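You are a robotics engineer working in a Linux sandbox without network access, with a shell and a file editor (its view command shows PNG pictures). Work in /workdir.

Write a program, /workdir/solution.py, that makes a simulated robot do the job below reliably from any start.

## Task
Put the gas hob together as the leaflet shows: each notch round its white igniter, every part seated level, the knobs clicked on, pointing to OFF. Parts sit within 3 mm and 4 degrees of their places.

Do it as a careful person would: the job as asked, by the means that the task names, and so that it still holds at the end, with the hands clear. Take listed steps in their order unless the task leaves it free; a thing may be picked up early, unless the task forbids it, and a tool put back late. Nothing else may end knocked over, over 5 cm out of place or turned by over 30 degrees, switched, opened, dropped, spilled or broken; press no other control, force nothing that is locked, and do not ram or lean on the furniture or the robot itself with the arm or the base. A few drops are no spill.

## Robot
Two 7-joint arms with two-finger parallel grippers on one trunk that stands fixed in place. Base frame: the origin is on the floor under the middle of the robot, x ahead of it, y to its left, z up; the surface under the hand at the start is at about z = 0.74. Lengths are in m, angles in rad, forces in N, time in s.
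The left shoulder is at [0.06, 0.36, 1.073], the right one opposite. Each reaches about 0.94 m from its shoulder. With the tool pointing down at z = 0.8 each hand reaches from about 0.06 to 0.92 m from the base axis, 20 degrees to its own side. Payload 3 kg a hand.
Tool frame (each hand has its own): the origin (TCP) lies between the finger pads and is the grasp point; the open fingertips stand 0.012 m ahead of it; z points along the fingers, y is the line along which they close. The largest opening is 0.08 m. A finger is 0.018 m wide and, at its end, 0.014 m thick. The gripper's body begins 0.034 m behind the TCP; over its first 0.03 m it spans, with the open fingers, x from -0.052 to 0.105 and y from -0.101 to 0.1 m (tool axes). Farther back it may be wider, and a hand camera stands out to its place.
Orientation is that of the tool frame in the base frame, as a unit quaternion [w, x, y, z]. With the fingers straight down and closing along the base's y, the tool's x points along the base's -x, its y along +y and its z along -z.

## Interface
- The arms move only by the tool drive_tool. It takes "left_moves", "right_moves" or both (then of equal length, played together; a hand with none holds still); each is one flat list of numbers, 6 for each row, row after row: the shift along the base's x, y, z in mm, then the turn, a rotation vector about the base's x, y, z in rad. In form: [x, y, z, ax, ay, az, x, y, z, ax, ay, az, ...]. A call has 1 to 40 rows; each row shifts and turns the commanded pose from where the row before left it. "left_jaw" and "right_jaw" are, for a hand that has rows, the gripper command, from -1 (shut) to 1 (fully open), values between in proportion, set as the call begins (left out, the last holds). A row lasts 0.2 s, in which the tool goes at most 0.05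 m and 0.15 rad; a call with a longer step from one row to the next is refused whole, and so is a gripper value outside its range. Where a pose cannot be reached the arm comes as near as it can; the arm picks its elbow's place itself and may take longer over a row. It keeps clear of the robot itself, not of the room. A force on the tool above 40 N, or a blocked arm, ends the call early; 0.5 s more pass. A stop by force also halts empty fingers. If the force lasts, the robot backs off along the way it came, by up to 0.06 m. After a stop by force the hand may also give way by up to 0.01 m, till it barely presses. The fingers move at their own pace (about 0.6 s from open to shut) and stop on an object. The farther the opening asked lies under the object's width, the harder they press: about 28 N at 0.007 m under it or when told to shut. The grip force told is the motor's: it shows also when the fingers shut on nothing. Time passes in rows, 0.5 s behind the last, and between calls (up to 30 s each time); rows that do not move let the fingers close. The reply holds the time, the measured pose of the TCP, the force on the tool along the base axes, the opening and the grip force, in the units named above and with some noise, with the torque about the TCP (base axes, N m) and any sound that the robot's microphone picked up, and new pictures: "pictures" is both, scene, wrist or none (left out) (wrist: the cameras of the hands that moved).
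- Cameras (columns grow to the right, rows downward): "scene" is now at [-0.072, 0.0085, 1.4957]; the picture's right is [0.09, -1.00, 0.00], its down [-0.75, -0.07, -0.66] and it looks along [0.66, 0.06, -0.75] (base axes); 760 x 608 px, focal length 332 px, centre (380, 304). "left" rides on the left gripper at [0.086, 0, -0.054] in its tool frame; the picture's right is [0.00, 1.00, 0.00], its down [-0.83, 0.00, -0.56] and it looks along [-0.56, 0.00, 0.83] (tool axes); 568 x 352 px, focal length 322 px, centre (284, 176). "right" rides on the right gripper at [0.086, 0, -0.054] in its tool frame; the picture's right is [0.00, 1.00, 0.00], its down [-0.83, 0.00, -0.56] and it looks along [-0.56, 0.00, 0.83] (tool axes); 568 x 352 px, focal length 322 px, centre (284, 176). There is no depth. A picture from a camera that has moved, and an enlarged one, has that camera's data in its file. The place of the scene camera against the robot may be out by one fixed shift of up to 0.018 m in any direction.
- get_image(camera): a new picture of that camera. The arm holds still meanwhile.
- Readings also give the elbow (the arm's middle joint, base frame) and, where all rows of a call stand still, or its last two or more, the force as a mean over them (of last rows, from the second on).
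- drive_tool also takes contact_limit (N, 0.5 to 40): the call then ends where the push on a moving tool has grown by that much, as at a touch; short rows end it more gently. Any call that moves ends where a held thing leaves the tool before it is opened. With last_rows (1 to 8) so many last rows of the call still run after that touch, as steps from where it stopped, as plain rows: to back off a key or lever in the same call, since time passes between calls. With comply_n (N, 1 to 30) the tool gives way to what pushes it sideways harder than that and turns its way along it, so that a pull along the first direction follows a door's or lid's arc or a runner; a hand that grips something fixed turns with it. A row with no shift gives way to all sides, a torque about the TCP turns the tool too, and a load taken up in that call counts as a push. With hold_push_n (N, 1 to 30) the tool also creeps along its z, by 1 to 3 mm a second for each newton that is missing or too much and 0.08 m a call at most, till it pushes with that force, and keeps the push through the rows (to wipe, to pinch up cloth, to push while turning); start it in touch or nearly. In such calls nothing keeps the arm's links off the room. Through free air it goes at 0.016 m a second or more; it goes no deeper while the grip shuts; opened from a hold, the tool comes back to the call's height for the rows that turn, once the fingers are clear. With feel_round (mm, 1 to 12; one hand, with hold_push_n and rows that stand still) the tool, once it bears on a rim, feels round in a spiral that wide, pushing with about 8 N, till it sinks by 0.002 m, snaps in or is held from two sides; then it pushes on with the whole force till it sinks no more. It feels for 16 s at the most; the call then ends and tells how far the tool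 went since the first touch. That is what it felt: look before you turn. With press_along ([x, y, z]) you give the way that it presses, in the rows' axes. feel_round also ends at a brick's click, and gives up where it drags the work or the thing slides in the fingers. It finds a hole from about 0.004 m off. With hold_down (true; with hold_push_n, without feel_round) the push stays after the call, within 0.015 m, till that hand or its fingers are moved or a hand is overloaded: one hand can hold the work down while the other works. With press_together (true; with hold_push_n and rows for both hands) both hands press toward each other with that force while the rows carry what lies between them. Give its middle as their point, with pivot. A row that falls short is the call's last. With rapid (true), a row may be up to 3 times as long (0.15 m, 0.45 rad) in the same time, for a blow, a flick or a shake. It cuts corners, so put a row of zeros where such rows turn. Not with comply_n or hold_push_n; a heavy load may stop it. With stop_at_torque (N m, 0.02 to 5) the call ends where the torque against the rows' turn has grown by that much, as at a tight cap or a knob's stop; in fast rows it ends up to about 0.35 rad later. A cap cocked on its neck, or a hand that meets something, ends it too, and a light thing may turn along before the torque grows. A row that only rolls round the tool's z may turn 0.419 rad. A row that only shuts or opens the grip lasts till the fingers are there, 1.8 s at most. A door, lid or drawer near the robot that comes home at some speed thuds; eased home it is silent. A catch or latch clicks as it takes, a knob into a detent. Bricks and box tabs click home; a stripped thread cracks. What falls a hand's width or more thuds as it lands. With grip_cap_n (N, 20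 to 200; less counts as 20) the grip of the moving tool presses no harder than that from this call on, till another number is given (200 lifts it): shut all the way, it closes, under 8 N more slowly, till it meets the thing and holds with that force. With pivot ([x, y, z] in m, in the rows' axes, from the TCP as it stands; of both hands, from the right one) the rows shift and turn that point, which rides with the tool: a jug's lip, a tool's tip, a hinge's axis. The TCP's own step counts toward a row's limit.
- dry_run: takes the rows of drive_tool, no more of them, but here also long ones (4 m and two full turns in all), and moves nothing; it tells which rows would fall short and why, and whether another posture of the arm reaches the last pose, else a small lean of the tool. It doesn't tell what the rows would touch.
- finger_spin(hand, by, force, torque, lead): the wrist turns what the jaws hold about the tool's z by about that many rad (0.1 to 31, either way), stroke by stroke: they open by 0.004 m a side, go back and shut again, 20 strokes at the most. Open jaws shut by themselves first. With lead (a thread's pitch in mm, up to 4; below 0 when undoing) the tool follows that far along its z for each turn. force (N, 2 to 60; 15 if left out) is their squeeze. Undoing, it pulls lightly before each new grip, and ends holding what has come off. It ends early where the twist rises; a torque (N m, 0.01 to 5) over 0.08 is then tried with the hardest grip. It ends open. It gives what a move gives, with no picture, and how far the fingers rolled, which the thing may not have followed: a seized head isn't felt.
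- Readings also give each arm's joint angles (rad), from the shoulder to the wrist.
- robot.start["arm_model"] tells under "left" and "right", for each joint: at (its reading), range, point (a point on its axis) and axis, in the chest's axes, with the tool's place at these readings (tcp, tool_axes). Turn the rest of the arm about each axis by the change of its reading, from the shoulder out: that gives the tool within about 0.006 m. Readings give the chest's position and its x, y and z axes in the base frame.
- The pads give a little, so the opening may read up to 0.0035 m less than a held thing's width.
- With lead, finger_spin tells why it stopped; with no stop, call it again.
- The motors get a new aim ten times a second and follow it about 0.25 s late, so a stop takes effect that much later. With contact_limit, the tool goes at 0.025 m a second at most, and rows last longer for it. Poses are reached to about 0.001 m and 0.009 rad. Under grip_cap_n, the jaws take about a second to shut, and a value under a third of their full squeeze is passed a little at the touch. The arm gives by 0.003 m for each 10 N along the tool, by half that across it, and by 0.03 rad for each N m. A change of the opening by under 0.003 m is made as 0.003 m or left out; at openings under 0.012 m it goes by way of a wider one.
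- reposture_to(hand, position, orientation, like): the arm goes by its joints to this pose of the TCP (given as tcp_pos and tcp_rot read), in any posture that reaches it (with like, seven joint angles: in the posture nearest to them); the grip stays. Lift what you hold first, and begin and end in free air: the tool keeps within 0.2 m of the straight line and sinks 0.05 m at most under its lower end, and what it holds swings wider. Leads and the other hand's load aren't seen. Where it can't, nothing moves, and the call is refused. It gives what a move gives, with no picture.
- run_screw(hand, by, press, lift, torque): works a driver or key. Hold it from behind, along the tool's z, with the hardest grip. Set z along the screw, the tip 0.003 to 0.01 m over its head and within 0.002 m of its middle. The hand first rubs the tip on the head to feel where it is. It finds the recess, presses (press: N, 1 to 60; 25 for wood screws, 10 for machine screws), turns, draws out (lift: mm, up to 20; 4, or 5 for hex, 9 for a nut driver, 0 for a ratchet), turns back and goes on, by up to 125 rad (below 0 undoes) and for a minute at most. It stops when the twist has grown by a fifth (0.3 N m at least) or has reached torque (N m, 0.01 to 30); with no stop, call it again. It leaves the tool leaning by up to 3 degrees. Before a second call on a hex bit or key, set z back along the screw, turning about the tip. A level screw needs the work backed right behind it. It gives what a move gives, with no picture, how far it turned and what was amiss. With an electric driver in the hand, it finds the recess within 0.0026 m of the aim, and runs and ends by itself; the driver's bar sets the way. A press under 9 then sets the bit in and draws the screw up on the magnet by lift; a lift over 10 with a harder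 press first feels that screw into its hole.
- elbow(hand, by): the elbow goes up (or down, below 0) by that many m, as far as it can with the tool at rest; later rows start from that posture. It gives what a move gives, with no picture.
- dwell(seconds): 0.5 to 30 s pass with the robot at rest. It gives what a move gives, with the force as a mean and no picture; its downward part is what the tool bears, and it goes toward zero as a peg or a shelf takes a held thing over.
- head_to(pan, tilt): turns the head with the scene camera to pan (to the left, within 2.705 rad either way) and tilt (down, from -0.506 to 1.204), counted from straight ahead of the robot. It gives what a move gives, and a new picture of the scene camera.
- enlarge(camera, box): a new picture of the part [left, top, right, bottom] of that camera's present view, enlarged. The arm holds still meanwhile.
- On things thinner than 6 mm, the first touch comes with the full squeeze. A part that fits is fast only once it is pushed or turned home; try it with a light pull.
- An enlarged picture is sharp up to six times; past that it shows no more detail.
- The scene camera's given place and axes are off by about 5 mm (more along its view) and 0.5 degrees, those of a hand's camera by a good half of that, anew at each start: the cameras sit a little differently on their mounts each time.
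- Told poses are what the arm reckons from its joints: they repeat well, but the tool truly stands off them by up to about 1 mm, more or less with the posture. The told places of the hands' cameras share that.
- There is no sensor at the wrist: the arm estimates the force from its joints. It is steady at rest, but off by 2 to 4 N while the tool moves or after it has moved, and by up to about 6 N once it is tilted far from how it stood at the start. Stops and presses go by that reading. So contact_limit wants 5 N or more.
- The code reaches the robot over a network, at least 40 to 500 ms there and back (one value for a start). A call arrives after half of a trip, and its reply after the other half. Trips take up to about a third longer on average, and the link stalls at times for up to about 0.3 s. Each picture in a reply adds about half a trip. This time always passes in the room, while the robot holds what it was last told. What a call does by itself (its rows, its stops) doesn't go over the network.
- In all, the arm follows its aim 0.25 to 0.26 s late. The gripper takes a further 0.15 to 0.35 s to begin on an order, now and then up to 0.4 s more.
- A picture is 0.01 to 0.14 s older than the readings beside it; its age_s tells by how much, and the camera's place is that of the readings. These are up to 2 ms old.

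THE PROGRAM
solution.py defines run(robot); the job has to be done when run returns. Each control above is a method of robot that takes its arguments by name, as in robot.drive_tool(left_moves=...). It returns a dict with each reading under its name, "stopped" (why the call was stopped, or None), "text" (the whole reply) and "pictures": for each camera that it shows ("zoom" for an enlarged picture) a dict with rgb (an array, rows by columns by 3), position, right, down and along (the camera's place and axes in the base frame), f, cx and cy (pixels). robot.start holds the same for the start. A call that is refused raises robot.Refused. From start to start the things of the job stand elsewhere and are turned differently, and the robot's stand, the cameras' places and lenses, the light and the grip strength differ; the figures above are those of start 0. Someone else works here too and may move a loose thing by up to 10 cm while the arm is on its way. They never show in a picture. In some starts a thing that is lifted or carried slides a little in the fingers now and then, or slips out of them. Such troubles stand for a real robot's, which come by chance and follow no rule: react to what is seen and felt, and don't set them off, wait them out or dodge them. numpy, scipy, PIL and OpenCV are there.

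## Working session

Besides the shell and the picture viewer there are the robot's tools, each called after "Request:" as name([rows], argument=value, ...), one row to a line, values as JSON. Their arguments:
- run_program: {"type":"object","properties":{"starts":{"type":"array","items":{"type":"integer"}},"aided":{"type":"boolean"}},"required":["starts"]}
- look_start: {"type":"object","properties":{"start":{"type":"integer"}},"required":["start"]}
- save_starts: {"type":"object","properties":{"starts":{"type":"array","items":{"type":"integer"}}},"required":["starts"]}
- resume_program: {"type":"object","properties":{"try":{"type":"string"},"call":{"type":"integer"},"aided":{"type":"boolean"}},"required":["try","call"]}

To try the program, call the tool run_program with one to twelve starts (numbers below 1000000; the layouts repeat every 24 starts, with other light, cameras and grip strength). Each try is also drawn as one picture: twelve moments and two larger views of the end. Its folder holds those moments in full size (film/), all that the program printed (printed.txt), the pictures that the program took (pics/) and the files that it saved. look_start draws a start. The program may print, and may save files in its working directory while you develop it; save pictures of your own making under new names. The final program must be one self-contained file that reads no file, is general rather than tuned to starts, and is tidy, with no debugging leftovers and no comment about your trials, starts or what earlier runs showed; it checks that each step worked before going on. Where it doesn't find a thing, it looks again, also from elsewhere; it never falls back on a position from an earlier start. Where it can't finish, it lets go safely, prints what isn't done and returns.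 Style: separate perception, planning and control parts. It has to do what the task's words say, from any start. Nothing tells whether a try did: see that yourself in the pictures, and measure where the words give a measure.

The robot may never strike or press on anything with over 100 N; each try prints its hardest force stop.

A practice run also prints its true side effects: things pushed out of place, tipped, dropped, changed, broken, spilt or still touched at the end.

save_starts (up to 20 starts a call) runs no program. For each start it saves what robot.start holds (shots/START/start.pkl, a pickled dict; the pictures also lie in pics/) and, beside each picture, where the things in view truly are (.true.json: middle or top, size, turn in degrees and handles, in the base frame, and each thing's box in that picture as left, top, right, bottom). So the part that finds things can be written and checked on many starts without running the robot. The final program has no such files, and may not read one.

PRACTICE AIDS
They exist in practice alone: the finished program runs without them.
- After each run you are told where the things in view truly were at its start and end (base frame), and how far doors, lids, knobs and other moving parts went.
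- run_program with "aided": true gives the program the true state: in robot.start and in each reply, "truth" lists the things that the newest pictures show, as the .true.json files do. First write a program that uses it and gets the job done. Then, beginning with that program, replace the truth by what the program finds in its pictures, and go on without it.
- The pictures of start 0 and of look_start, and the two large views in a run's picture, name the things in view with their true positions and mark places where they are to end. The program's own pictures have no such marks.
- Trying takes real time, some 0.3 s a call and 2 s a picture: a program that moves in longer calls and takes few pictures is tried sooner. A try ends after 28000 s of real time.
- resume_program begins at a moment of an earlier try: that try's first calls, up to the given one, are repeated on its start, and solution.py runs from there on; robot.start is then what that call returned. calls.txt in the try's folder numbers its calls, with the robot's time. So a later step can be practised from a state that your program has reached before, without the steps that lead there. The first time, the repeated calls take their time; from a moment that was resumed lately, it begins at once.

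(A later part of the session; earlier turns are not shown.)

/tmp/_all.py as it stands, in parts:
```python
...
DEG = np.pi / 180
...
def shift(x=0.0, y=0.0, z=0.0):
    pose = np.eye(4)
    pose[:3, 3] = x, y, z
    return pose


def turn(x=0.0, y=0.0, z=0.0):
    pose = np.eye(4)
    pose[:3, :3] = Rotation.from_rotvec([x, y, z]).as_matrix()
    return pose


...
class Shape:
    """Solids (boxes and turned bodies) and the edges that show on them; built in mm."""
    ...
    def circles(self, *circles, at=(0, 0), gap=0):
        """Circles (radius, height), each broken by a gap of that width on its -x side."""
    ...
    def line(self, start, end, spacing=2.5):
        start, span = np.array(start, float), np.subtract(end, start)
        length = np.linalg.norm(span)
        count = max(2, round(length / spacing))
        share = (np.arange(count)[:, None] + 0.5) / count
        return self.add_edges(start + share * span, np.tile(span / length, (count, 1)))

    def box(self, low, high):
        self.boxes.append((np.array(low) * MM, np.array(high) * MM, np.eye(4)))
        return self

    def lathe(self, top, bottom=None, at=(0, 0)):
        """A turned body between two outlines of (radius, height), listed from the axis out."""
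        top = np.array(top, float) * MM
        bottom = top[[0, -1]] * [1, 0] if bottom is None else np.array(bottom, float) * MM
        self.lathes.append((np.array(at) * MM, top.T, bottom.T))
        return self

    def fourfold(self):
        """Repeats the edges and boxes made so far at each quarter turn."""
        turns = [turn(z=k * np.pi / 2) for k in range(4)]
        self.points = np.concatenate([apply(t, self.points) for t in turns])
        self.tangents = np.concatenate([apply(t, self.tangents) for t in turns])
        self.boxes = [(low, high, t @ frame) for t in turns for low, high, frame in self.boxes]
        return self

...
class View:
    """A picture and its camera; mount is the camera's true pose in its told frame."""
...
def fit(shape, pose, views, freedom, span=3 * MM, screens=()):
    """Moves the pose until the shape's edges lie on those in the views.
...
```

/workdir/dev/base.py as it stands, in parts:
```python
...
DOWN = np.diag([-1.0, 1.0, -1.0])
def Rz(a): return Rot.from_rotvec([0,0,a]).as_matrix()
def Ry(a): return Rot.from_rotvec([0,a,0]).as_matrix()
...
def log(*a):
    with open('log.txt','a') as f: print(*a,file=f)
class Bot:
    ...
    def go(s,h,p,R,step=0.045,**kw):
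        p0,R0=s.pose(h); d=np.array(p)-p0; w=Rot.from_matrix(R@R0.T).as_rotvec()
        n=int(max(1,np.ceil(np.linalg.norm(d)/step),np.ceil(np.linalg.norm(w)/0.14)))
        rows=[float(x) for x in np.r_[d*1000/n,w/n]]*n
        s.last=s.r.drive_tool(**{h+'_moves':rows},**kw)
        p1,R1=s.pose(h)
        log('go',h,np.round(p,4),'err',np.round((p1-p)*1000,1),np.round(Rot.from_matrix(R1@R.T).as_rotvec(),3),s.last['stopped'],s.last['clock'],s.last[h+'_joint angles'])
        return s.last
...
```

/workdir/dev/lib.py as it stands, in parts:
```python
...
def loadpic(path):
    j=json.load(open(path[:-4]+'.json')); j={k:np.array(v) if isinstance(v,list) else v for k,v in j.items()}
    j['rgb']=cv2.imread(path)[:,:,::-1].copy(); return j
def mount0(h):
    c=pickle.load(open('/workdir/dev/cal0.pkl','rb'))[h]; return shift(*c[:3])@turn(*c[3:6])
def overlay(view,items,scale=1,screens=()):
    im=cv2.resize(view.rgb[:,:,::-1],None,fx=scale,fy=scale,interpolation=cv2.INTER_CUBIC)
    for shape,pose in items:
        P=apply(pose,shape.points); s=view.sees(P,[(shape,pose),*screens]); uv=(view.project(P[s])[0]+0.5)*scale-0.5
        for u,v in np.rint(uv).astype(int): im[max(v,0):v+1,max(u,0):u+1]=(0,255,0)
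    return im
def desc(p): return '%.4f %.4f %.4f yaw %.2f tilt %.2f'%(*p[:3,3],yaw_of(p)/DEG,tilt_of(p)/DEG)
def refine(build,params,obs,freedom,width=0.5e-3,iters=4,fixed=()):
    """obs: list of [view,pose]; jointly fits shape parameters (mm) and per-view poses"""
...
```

View /tmp/m.png

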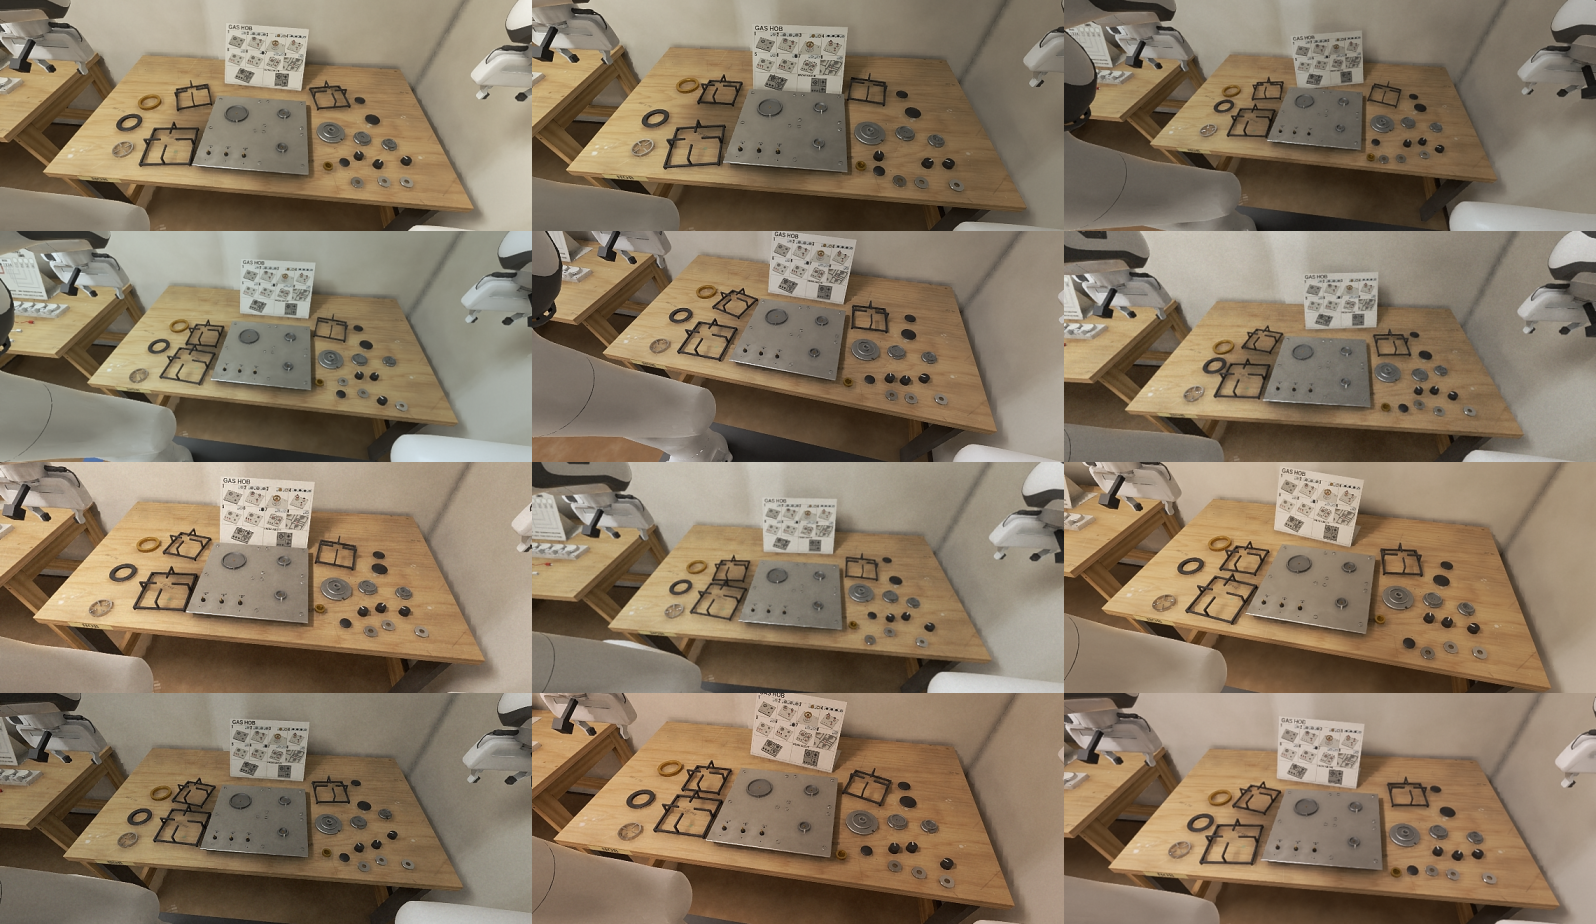

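```bash
cd /workdir && python3 - <<'E'
import json,glob,cv2,numpy as np
t=json.load(open(glob.glob('/workdir/shots/0/**/*scene.true.json',recursive=True)[0]))['things']
for i,x in enumerate(t): print(i,x['name'],x['centre'],x['size'],x['yaw'])
Z=sorted(glob.glob('runs/005_start0/pics/*zoom.png'))[7:]
idx=[i for i in range(16) if i not in (10,11,14)]+[99]
sel=[1,2,3,9,12,13,15,99]
ims=[]
for i in sel:
    k=idx.index(i); ims.append(cv2.imread(Z[2*k])[::-1,::-1])
ims.append(cv2.imread(Z[2*idx.index(15)+1])[::-1,::-1])
cv2.imwrite('/tmp/m.png',np.vstack([np.hstack(ims[i:i+3]) for i in range(0,9,3)]))
E
```

```text
0 wok burner base [0.664, -0.23, 0.752] [0.124, 0.122, 0.024] -58.0
1 brass flame ring [0.781, 0.656, 0.748] [0.108, 0.108, 0.016] -101.0
2 black ring cap [0.636, 0.69, 0.745] [0.112, 0.112, 0.011] -100.0
3 brass inner crown [0.474, -0.2, 0.749] [0.038, 0.038, 0.019] -64.0
4 wok burner cap [0.502, -0.269, 0.746] [0.042, 0.042, 0.012] -93.0
5 large burner crown [0.64, -0.365, 0.75] [0.076, 0.075, 0.02] -128.0
6 large burner cap [0.764, -0.434, 0.746] [0.068, 0.068, 0.012] -95.0
7 small burner crown [0.615, -0.474, 0.75] [0.062, 0.061, 0.02] -120.0
8 small burner cap [0.901, -0.4, 0.746] [0.054, 0.054, 0.012] -93.0
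9 knob bezel [0.416, -0.306, 0.744] [0.046, 0.046, 0.008] -108.0
10 knob bezel [0.429, -0.408, 0.744] [0.046, 0.046, 0.008] -94.0
11 knob bezel [0.434, -0.491, 0.744] [0.046, 0.046, 0.008] -108.0
12 large pan support [0.518, 0.449, 0.768] [0.202, 0.202, 0.055] -84.0
13 small pan support [0.844, 0.451, 0.768] [0.172, 0.172, 0.055] -69.0
14 small pan support [0.909, -0.244, 0.768] [0.172, 0.172, 0.055] -78.0
15 coffee pot ring [0.483, 0.642, 0.746] [0.082, 0.082, 0.012] -89.0
```

View /tmp/m.png

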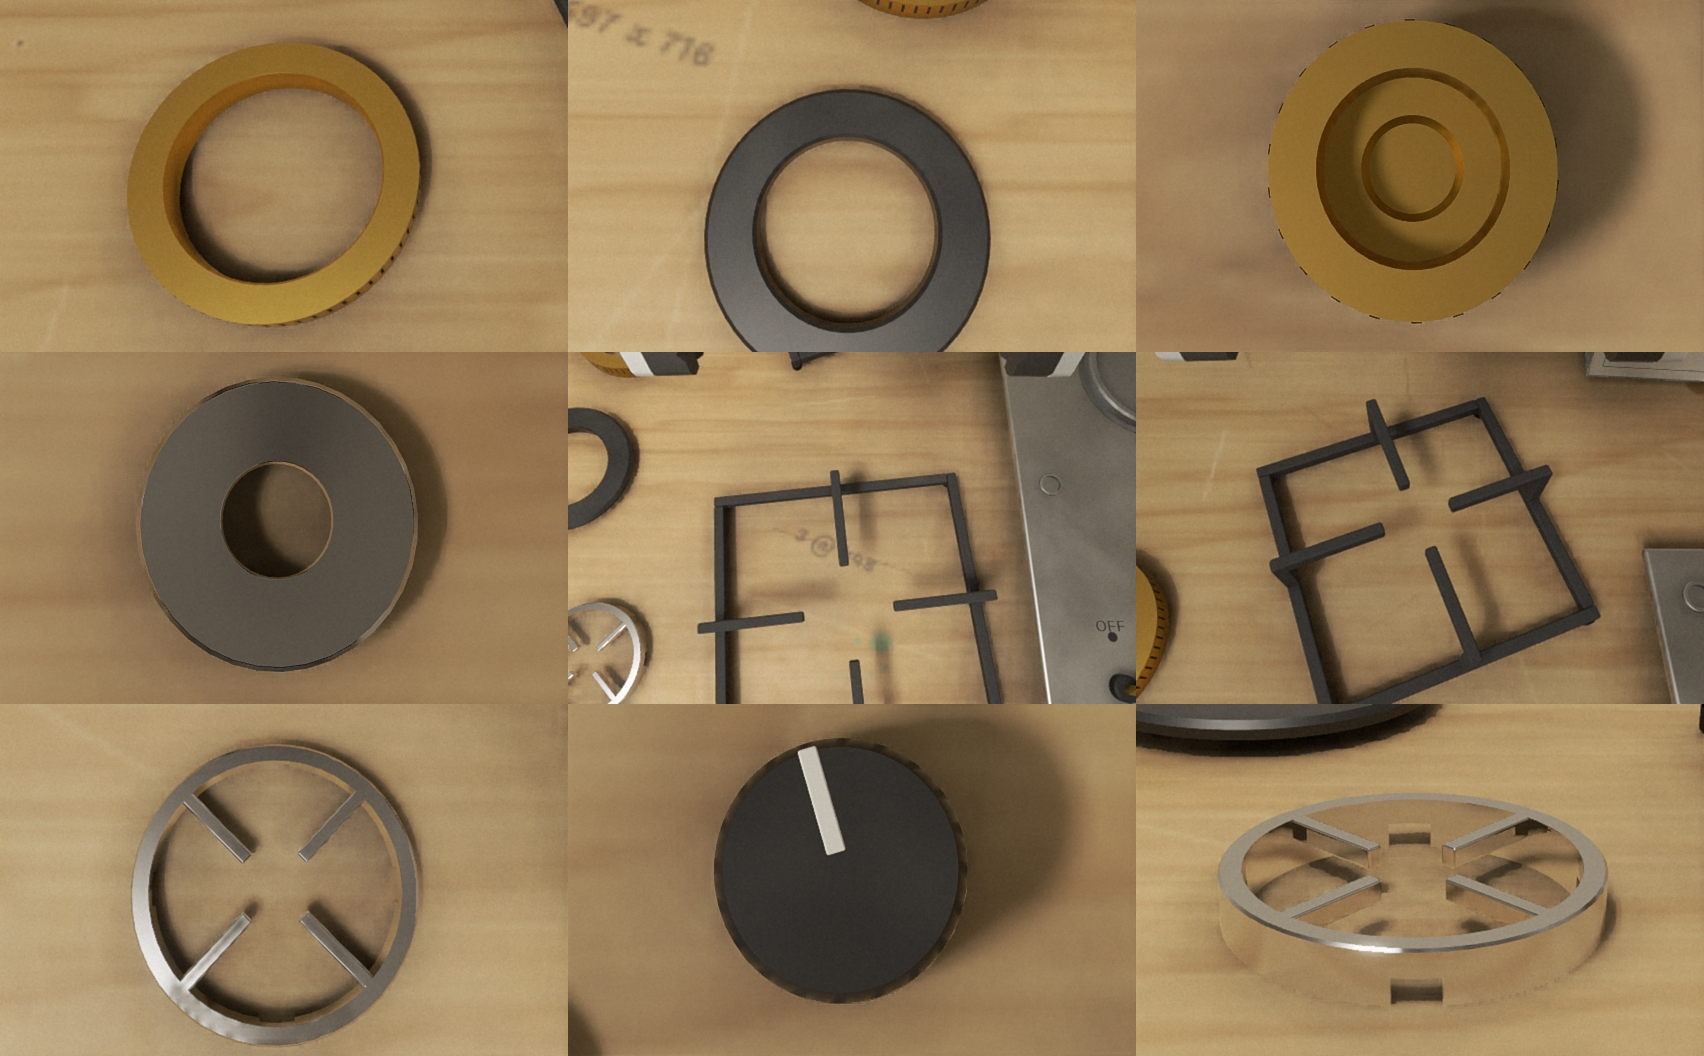

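```bash
cd /workdir && cat > /tmp/r.py <<'E'
exec(open('/workdir/dev/lib.py').read())
t=json.load(open(glob.glob('/workdir/shots/0/**/*scene.true.json',recursive=True)[0]))['things']
Z=sorted(glob.glob('runs/005_start0/pics/*zoom.png'))[7:]
idx=[i for i in range(16) if i not in (10,11,14)]+[99]
def obs_of(i,shape,yaw=None):
    k=idx.index(i)
    c=t[i]['centre'] if i<99 else [0.538,-0.331]
    y=(t[i]['yaw']+90)*DEG if yaw is None else yaw
    out=[]
    for z in Z[2*k:2*k+2]:
        v=View(loadpic(z),mount0('left' if c[1]>0.1 else 'right'))
        f=fit(shape,shift(c[0],c[1],0.74)@turn(z=y),[v],np.array([3e-3,3e-3,3e-4,1e-3,1e-3,0.03]),span=4e-3)
        print(i,desc(f.pose),'%.2f %.2f'%(f.quality,f.share)); out.append([v,f.pose])
    return out
F=np.array([2e-3,2e-3,3e-4,1e-3,1e-3,0.02])
def sup(o,i,zt,zb,w,tip,za,ao,ai):
    s=Shape()
    for r in (o,i):
        for z in (zt,zb): s.line((r,-90 if o>95 else -75,z),(r,90 if o>95 else 75,z),4.01)
    for y in (-w,w):
        s.line((35,y,55),(80,y,55)); s.line((35,y,za),(75,y,za))
        s.line((ao,y,20),(ao,y,52)); s.line((ai,y,20),(ai,y,42))
    s.line((tip,-3,55),(tip,3,55),1.5); s.line((ao,-3,55),(ao,3,55),1.5)
    s.box((i+.3,-o,zb+.3),(o-.3,o,zt-.3)); s.box((tip+.3,-w+.2,za+.3),(ao-.3,w-.2,54.7)); s.box((ai+.3,-w+.2,zt),(ao-.3,w-.2,za+1))
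    return s.fourfold()
ims=[]
for i,h,tip in ((12,96,30),(13,81,20)):
    p=dict(o=h+4.5,i=h-4.5,zt=17,zb=8,w=3.5,tip=tip,za=45,ao=h+4.5,ai=h-4.5)
    ob=obs_of(i,sup(**p)); p=refine(sup,p,ob,F,width=1e-3); ims+= [overlay(v,[(sup(**p),q)]) for v,q in ob]
def cof(ro,ri,w,tip):
    s=Shape()
    for y in (-w,w): s.line((13,y,12),(35,y,12),1)
    s.line((tip,-1.5,12),(tip,1.5,12),0.6)
    s.fourfold(); return s.circles((ro,12),(ri,12))
p=dict(ro=40.3,ri=36,w=2,tip=12); ob=obs_of(15,cof(**p),yaw=46*DEG); p=refine(cof,p,ob,F); ims+= [overlay(v,[(cof(**p),q)]) for v,q in ob]
def kn(a,b,w,r0,r1,z1):
    s=Shape()
    for y in (-w,w): s.line((4,y,22.8),(15,y,22.8),0.5)
    s.line((a,-1,22.8),(a,1,22.8),0.4); s.line((b,-1,22.8),(b,1,22.8),0.4)
    return s.circles((r0,0),(r1,z1)).lathe([(0,22),(15.5,22),(17,20),(18.5,0)])
p=dict(a=3,b=16.5,w=1.2,r0=19,r1=17.4,z1=20.5); ob=obs_of(99,kn(**p),yaw=15*DEG); p=refine(kn,p,ob,F); ims+= [overlay(v,[(kn(**p),q)]) for v,q in ob]
cv2.imwrite('/tmp/m.png',np.vstack([np.hstack([ims[i],ims[i+1]]) for i in (0,2,6)]))
E
python3 /tmp/r.py
```

```text
12 0.5171 0.4511 0.7398 yaw 6.29 tilt 0.05 0.52 0.62
12 0.5164 0.4509 0.7397 yaw 5.97 tilt 0.11 0.39 0.64
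o=99.73(0.17) i=92.20(0.15) zt=16.95(0.17) zb=9.52(0.20) w=3.34(0.06) tip=29.56(0.32) za=47.64(0.23) ao=98.99(0.22) ai=91.73(0.24)
13 0.8436 0.4531 0.7394 yaw 20.91 tilt 0.03 0.39 0.72
13 0.8432 0.4528 0.7392 yaw 20.80 tilt 0.05 0.41 0.67
o=84.95(0.13) i=77.29(0.12) zt=16.90(0.15) zb=9.65(0.18) w=3.36(0.07) tip=20.01(0.31) za=48.13(0.17) ao=84.11(0.17) ai=76.99(0.20)
15 0.4824 0.6449 0.7403 yaw 46.35 tilt 0.01 0.63 1.00
15 0.4828 0.6443 0.7397 yaw 46.03 tilt 0.08 0.68 1.00
ro=40.57(0.07) ri=35.95(0.06) w=1.81(0.04) tip=11.15(0.12)
99 0.5369 -0.3294 0.7400 yaw 15.64 tilt 0.03 0.74 1.00
99 0.5372 -0.3303 0.7397 yaw 15.73 tilt 0.01 0.67 0.73
a=1.83(0.16) b=16.58(0.17) w=1.42(0.05) r0=18.97(0.05) r1=17.35(0.05) z1=20.47(0.12)
```

View /tmp/m.png

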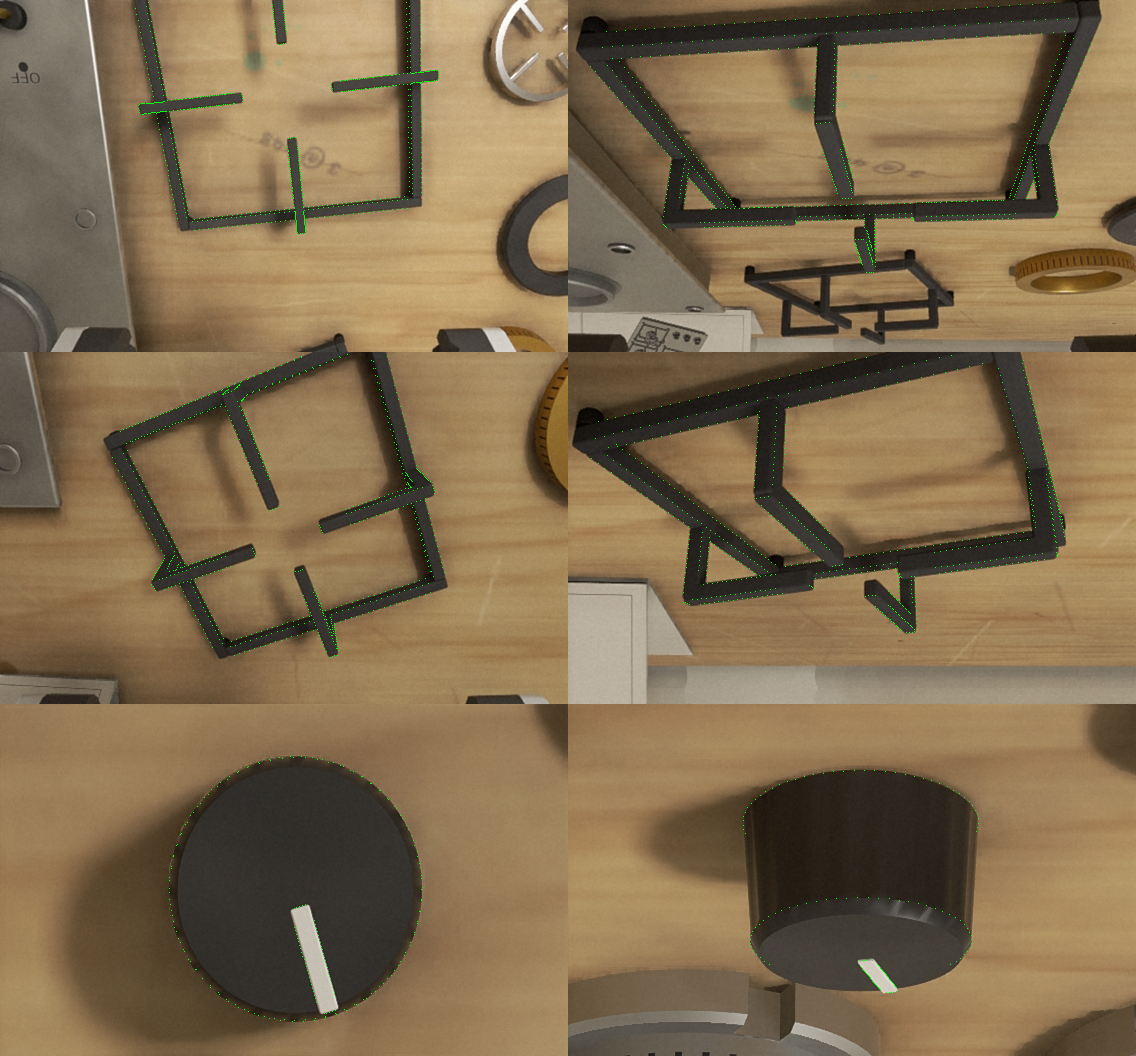

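```bash
cd /workdir
cat > solution.py.tmp <<'E'
E
rm solution.py.tmp; cat dev/base.py > solution.py; cat >> solution.py <<'E'
def run(robot):
    b=Bot(robot)
    log(robot.start['arm_model']['right'])
    b.go('left',[0.45,0.6,1.1],DOWN)
    for p,yaw in (([0.45,-0.3,0.85],0),([0.39,-0.3,0.85],0),([0.39,-0.3,0.80],0),([0.38,-0.36,0.80],0.8),([0.38,-0.5,0.80],-0.8),([0.38,-0.5,0.86],-0.8),([0.47,0.1,0.88],0.5),([0.38,-0.2,0.86],0),([0.38,-0.36,0.81],1.5),([0.6,-0.3,0.86],0)):
        b.go('right',p,Rz(yaw)@DOWN); b.go('right',p,Rz(yaw)@DOWN); log('  elbow',b.last['right_elbow'],b.last['right_force'])
    for p,yaw,lean in (([0.75,-0.3,0.87],-1.5,0),([0.8,-0.35,0.87],-3.14,-0.3),([0.94,-0.4,0.83],-3.14,-0.7),([0.94,-0.4,0.80],-3.14,-0.7),([0.8,-0.35,0.87],-3.14,-0.7),([0.7,-0.2,0.89],-2.3,-0.7),([0.55,-0.05,0.89],-1.3,-0.7)):
        R=Rz(yaw)@Ry(-lean)@DOWN
        b.go('right',p,R); b.go('right',p,R); log('  elbow',b.last['right_elbow'],b.last['right_force'],R[:,2])
    log(robot.dry_run(right_moves=[400,0,0,0,0,0])['text'])
E
```

```text
(no output)
```

Request:
run_program(starts=[0], aided=true)

```text
start 0: the program ran to its end; ended at 58 s after 36 calls; force stops 0; side effects: none; picture: runs/010_start0/film.png
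truly, at the start (base frame, m): wok burner base middle [0.664, -0.23, 0.752], turned -58.0 degrees; brass flame ring middle [0.781, 0.656, 0.748], turned -101.0 degrees; black ring cap middle [0.636, 0.69, 0.745], turned -100.0 degrees; brass inner crown middle [0.474, -0.2, 0.749], turned -64.0 degrees; wok burner cap middle [0.502, -0.269, 0.746], turned -93.0 degrees; large burner crown middle [0.64, -0.365, 0.75], turned -128.0 degrees; large burner cap middle [0.764, -0.434, 0.746], turned -95.0 degrees; small burner crown middle [0.615, -0.474, 0.75], turned -120.0 degrees; small burner cap middle [0.901, -0.4, 0.746], turned -93.0 degrees; knob bezel middle [0.416, -0.306, 0.744], turned -108.0 degrees; knob bezel middle [0.429, -0.408, 0.744], turned -94.0 degrees; knob bezel middle [0.434, -0.491, 0.744], turned -108.0 degrees; large pan support middle [0.518, 0.449, 0.768], turned -84.0 degrees; small pan support middle [0.844, 0.451, 0.768], turned -69.0 degrees; small pan support middle [0.909, -0.244, 0.768], turned -78.0 degrees; coffee pot ring middle [0.483, 0.642, 0.746], turned -89.0 degrees
truly, at the end (base frame, m): wok burner base middle [0.664, -0.23, 0.752], turned -58.0 degrees; brass flame ring middle [0.781, 0.656, 0.748], turned -101.0 degrees; black ring cap middle [0.636, 0.69, 0.745], turned -100.0 degrees; knob bezel middle [0.429, -0.408, 0.744], turned -94.0 degrees; knob bezel middle [0.434, -0.491, 0.744], turned -108.0 degrees; large pan support middle [0.518, 0.449, 0.768], turned -84.0 degrees; small pan support middle [0.844, 0.451, 0.768], turned -69.0 degrees; small pan support middle [0.909, -0.244, 0.768], turned -78.0 degrees; coffee pot ring middle [0.483, 0.642, 0.746], turned -89.0 degrees; control knob middle [0.531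, -0.518, 0.751], turned -48.0 degrees; gas hob middle [0.62, 0.1, 0.771], turned -90.0 degrees
```

```bash
cd /workdir && head -1 runs/010_start0/log.txt | cut -c1-1500; tail -n +3 runs/010_start0/log.txt | awk 'NR%3!=1 || /dry|row|Row/' | cut -c1-260; tail -3 runs/010_start0/log.txt | cut -c1-600
```

```text
{'at': [0.06126, -0.23824, 0.07889, 2.54644, 0.02513, 0.83287, 0.12113], 'range': [[-2.86234, 2.86234], [-1.72788, 1.72788], [-2.86234, 2.86234], [0.10472, 3.03687], [-2.86234, 2.86234], [-0.57596, 3.12414], [-3.64774, 2.07694]], 'point': [[0.06, -0.36, 0.0], [0.06, -0.36, 0.0], [-0.0144, -0.3646, 0.3071], [0.0649, -0.3532, 0.3265], [0.4018, -0.3102, 0.1292], [0.4018, -0.3102, 0.1292], [0.4891, -0.2996, 0.0222]], 'axis': [[0.0, 0.0, 1.0], [-0.0612, 0.9981, 0.0], [-0.2356, -0.0144, 0.9717], [-0.1373, 0.9904, -0.0186], [0.7345, 0.0892, -0.6728], [-0.1206, 0.9927, 0.0], [0.0, 0.0, -1.0]], 'slides': [False, False, False, False, False, False, False], 'tcp': [0.4892, -0.2996, -0.0778], 'tool_axes': [[-1.0, 0.0002, 0.0], [0.0002, 1.0, 0.0], [0.0, 0.0, -1.0]]}
go right [ 0.45 -0.3   0.85] err [0.3 0.  0. ] [0. 0. 0.] None 6.3 [0.061, 0.033, 0.091, 2.744, -0.009, 0.365, 0.159]
  elbow [0.1519, -0.347, 1.3858] [0.7, 0.4, 0.0]
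go right [ 0.39 -0.3   0.85] err [ 0.7  0.9 -0.6] [0. 0. 0.] None 8.6 [0.084, -0.101, 0.108, 2.925, 0.035, 0.318, 0.157]
  elbow [0.1089, -0.347, 1.3961] [-0.8, 1.2, 0.4]
go right [ 0.39 -0.3   0.8 ] err [ 0.6 -0.3  0.3] [0. 0. 0.] None 11.0 [0.075, 0.113, 0.082, 2.901, -0.073, 0.127, 0.23]
  elbow [0.1769, -0.3439, 1.3779] [0.2, 1.1, -0.4]
go right [ 0.38 -0.36  0.8 ] err [ 0.  -0.5 -0.3] [-0.002 -0.001 -0.003] None 14.1 [-0.223, 0.093, 0.173, 2.946, -0.176, 0.106, -0.672]
  elbow [0.1712, -0.3708, 1.3799] [-0.2, 1.8, -0.6]
go right [ 0.38 -0.5   0.8 ] err [-0.1 -0.2 -0.1] [-0.005 -0.007 -0.001] None 18.4 [-0.225, 0.138, -0.148, 2.864, 0.147, 0.136, 0.284]
  elbow [0.1779, -0.4, 1.3749] [0.2, 1.8, 0.6]
go right [ 0.38 -0.5   0.86] err [0.1 0.4 0. ] [ 0.005  0.002 -0.001] None 20.6 [-0.18, -0.113, -0.253, 2.883, -0.068, 0.374, 0.435]
  elbow [0.0988, -0.388, 1.3961] [-0.7, 1.3, -1.7]
go right [0.47 0.1  0.88] err [0.7 0.6 0. ] [0.001 0.002 0.001] None 25.5 [0.534, 0.48, 0.323, 1.958, -0.216, 0.738, 0.483]
  elbow [0.2321, -0.2281, 1.317] [-0.2, 1.6, 0.0]
go right [ 0.38 -0.2   0.86] err [0.2 0.  0.1] [ 0.002  0.004 -0.006] None 28.9 [0.284, -0.091, 0.19, 2.859, 0.056, 0.375, 0.428]
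  elbow [0.1059, -0.3299, 1.395] [-0.1, 1.6, -0.5]
go right [ 0.38 -0.36  0.81] err [ 0.3  0.7 -0.6] [-0.001  0.004 -0.001] None 32.9 [0.124, 0.045, -0.113, 2.953, 0.026, 0.148, -1.515]
  elbow [0.156, -0.3569, 1.3848] [0.3, 1.2, -0.3]
go right [ 0.6  -0.3   0.86] err [-0.5 -0.6  0.2] [ 0.    -0.002  0.   ] None 37.0 [0.349, 0.332, -0.232, 2.25, 0.138, 0.572, 0.014]
  elbow [0.2349, -0.317, 1.346] [-0.7, 1.2, -1.0]
go right [ 0.75 -0.3   0.87] err [0.4 0.2 0.7] [ 0.001 -0.001 -0.003] None 41.2 [0.475, 0.737, -0.468, 1.604, 0.4, 0.895, 1.361]
  elbow [0.3139, -0.2711, 1.2579] [0.2, 0.7, 0.7] [ 0.  0. -1.]
go right [ 0.8  -0.35  0.87] err [-12.9  13.9  -0.2] [-0.069  0.057  0.429] None 45.1 [0.956, 1.424, -1.408, 1.569, 1.599, 1.248, 2.072]
  elbow [0.308, -0.1501, 1.1061] [-0.6, 0.3, 0.1] [ 2.95519832e-01  4.70661119e-04 -9.55336489e-01]
go right [ 0.94 -0.4   0.83] err [-149.9   61.9   39.8] [-0.143  0.441  0.402] None 47.1 [0.939, 1.375, -1.361, 1.562, 1.56, 1.201, 2.075]
  elbow [0.3101, -0.1548, 1.1179] [-0.5, 0.5, 1.5] [ 0.64421687  0.00102602 -0.76484219]
go right [ 0.94 -0.4   0.8 ] err [-147.3   61.3   67.9] [-0.147  0.433  0.401] None 49.2 [0.932, 1.374, -1.353, 1.557, 1.564, 1.187, 2.073]
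  elbow [0.3122, -0.1561, 1.1171] [-0.1, 0.5, 0.7] [ 0.64421687  0.00102602 -0.76484219]
go right [ 0.8  -0.35  0.87] err [-7.  11.3 -0.5] [-0.137  0.391  0.378] None 51.2 [0.953, 1.386, -1.365, 1.587, 1.618, 1.164, 2.07]
  elbow [0.3078, -0.1509, 1.1141] [-0.8, 0.9, 0.3] [ 0.64421687  0.00102602 -0.76484219]
go right [ 0.7  -0.2   0.89] err [ 0.8 -0.1  0.3] [ 0.     0.002 -0.003] None 54.1 [1.306, 1.098, -1.292, 2.032, 2.005, 1.148, 1.386]
  elbow [0.2131, -0.0987, 1.1968] [0.0, 0.4, 1.6] [ 0.4292268   0.48039649 -0.76484219]
go right [ 0.55 -0.05  0.89] err [-0.4  0.  -0.8] [-0.     0.004 -0.005] None 57.5 [1.527, 0.988, -1.318, 2.084, 1.674, 1.573, 0.801]
  elbow [0.152, -0.089, 1.2299] [2.2, -2.3, 0.2] [-0.17232748  0.62074123 -0.76484219]
right hand would fall short: row 1 (row 1: the arm is stretched; short by 0.141 m and 0.0 rad; no clear posture reaches the last pose from here)
go right [ 0.55 -0.05  0.89] err [-0.4  0.  -0.8] [-0.     0.004 -0.005] None 57.5 [1.527, 0.988, -1.318, 2.084, 1.674, 1.573, 0.801]
  elbow [0.152, -0.089, 1.2299] [2.2, -2.3, 0.2] [-0.17232748  0.62074123 -0.76484219]
right hand would fall short: row 1 (row 1: the arm is stretched; short by 0.141 m and 0.0 rad; no clear posture reaches the last pose from here)
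```

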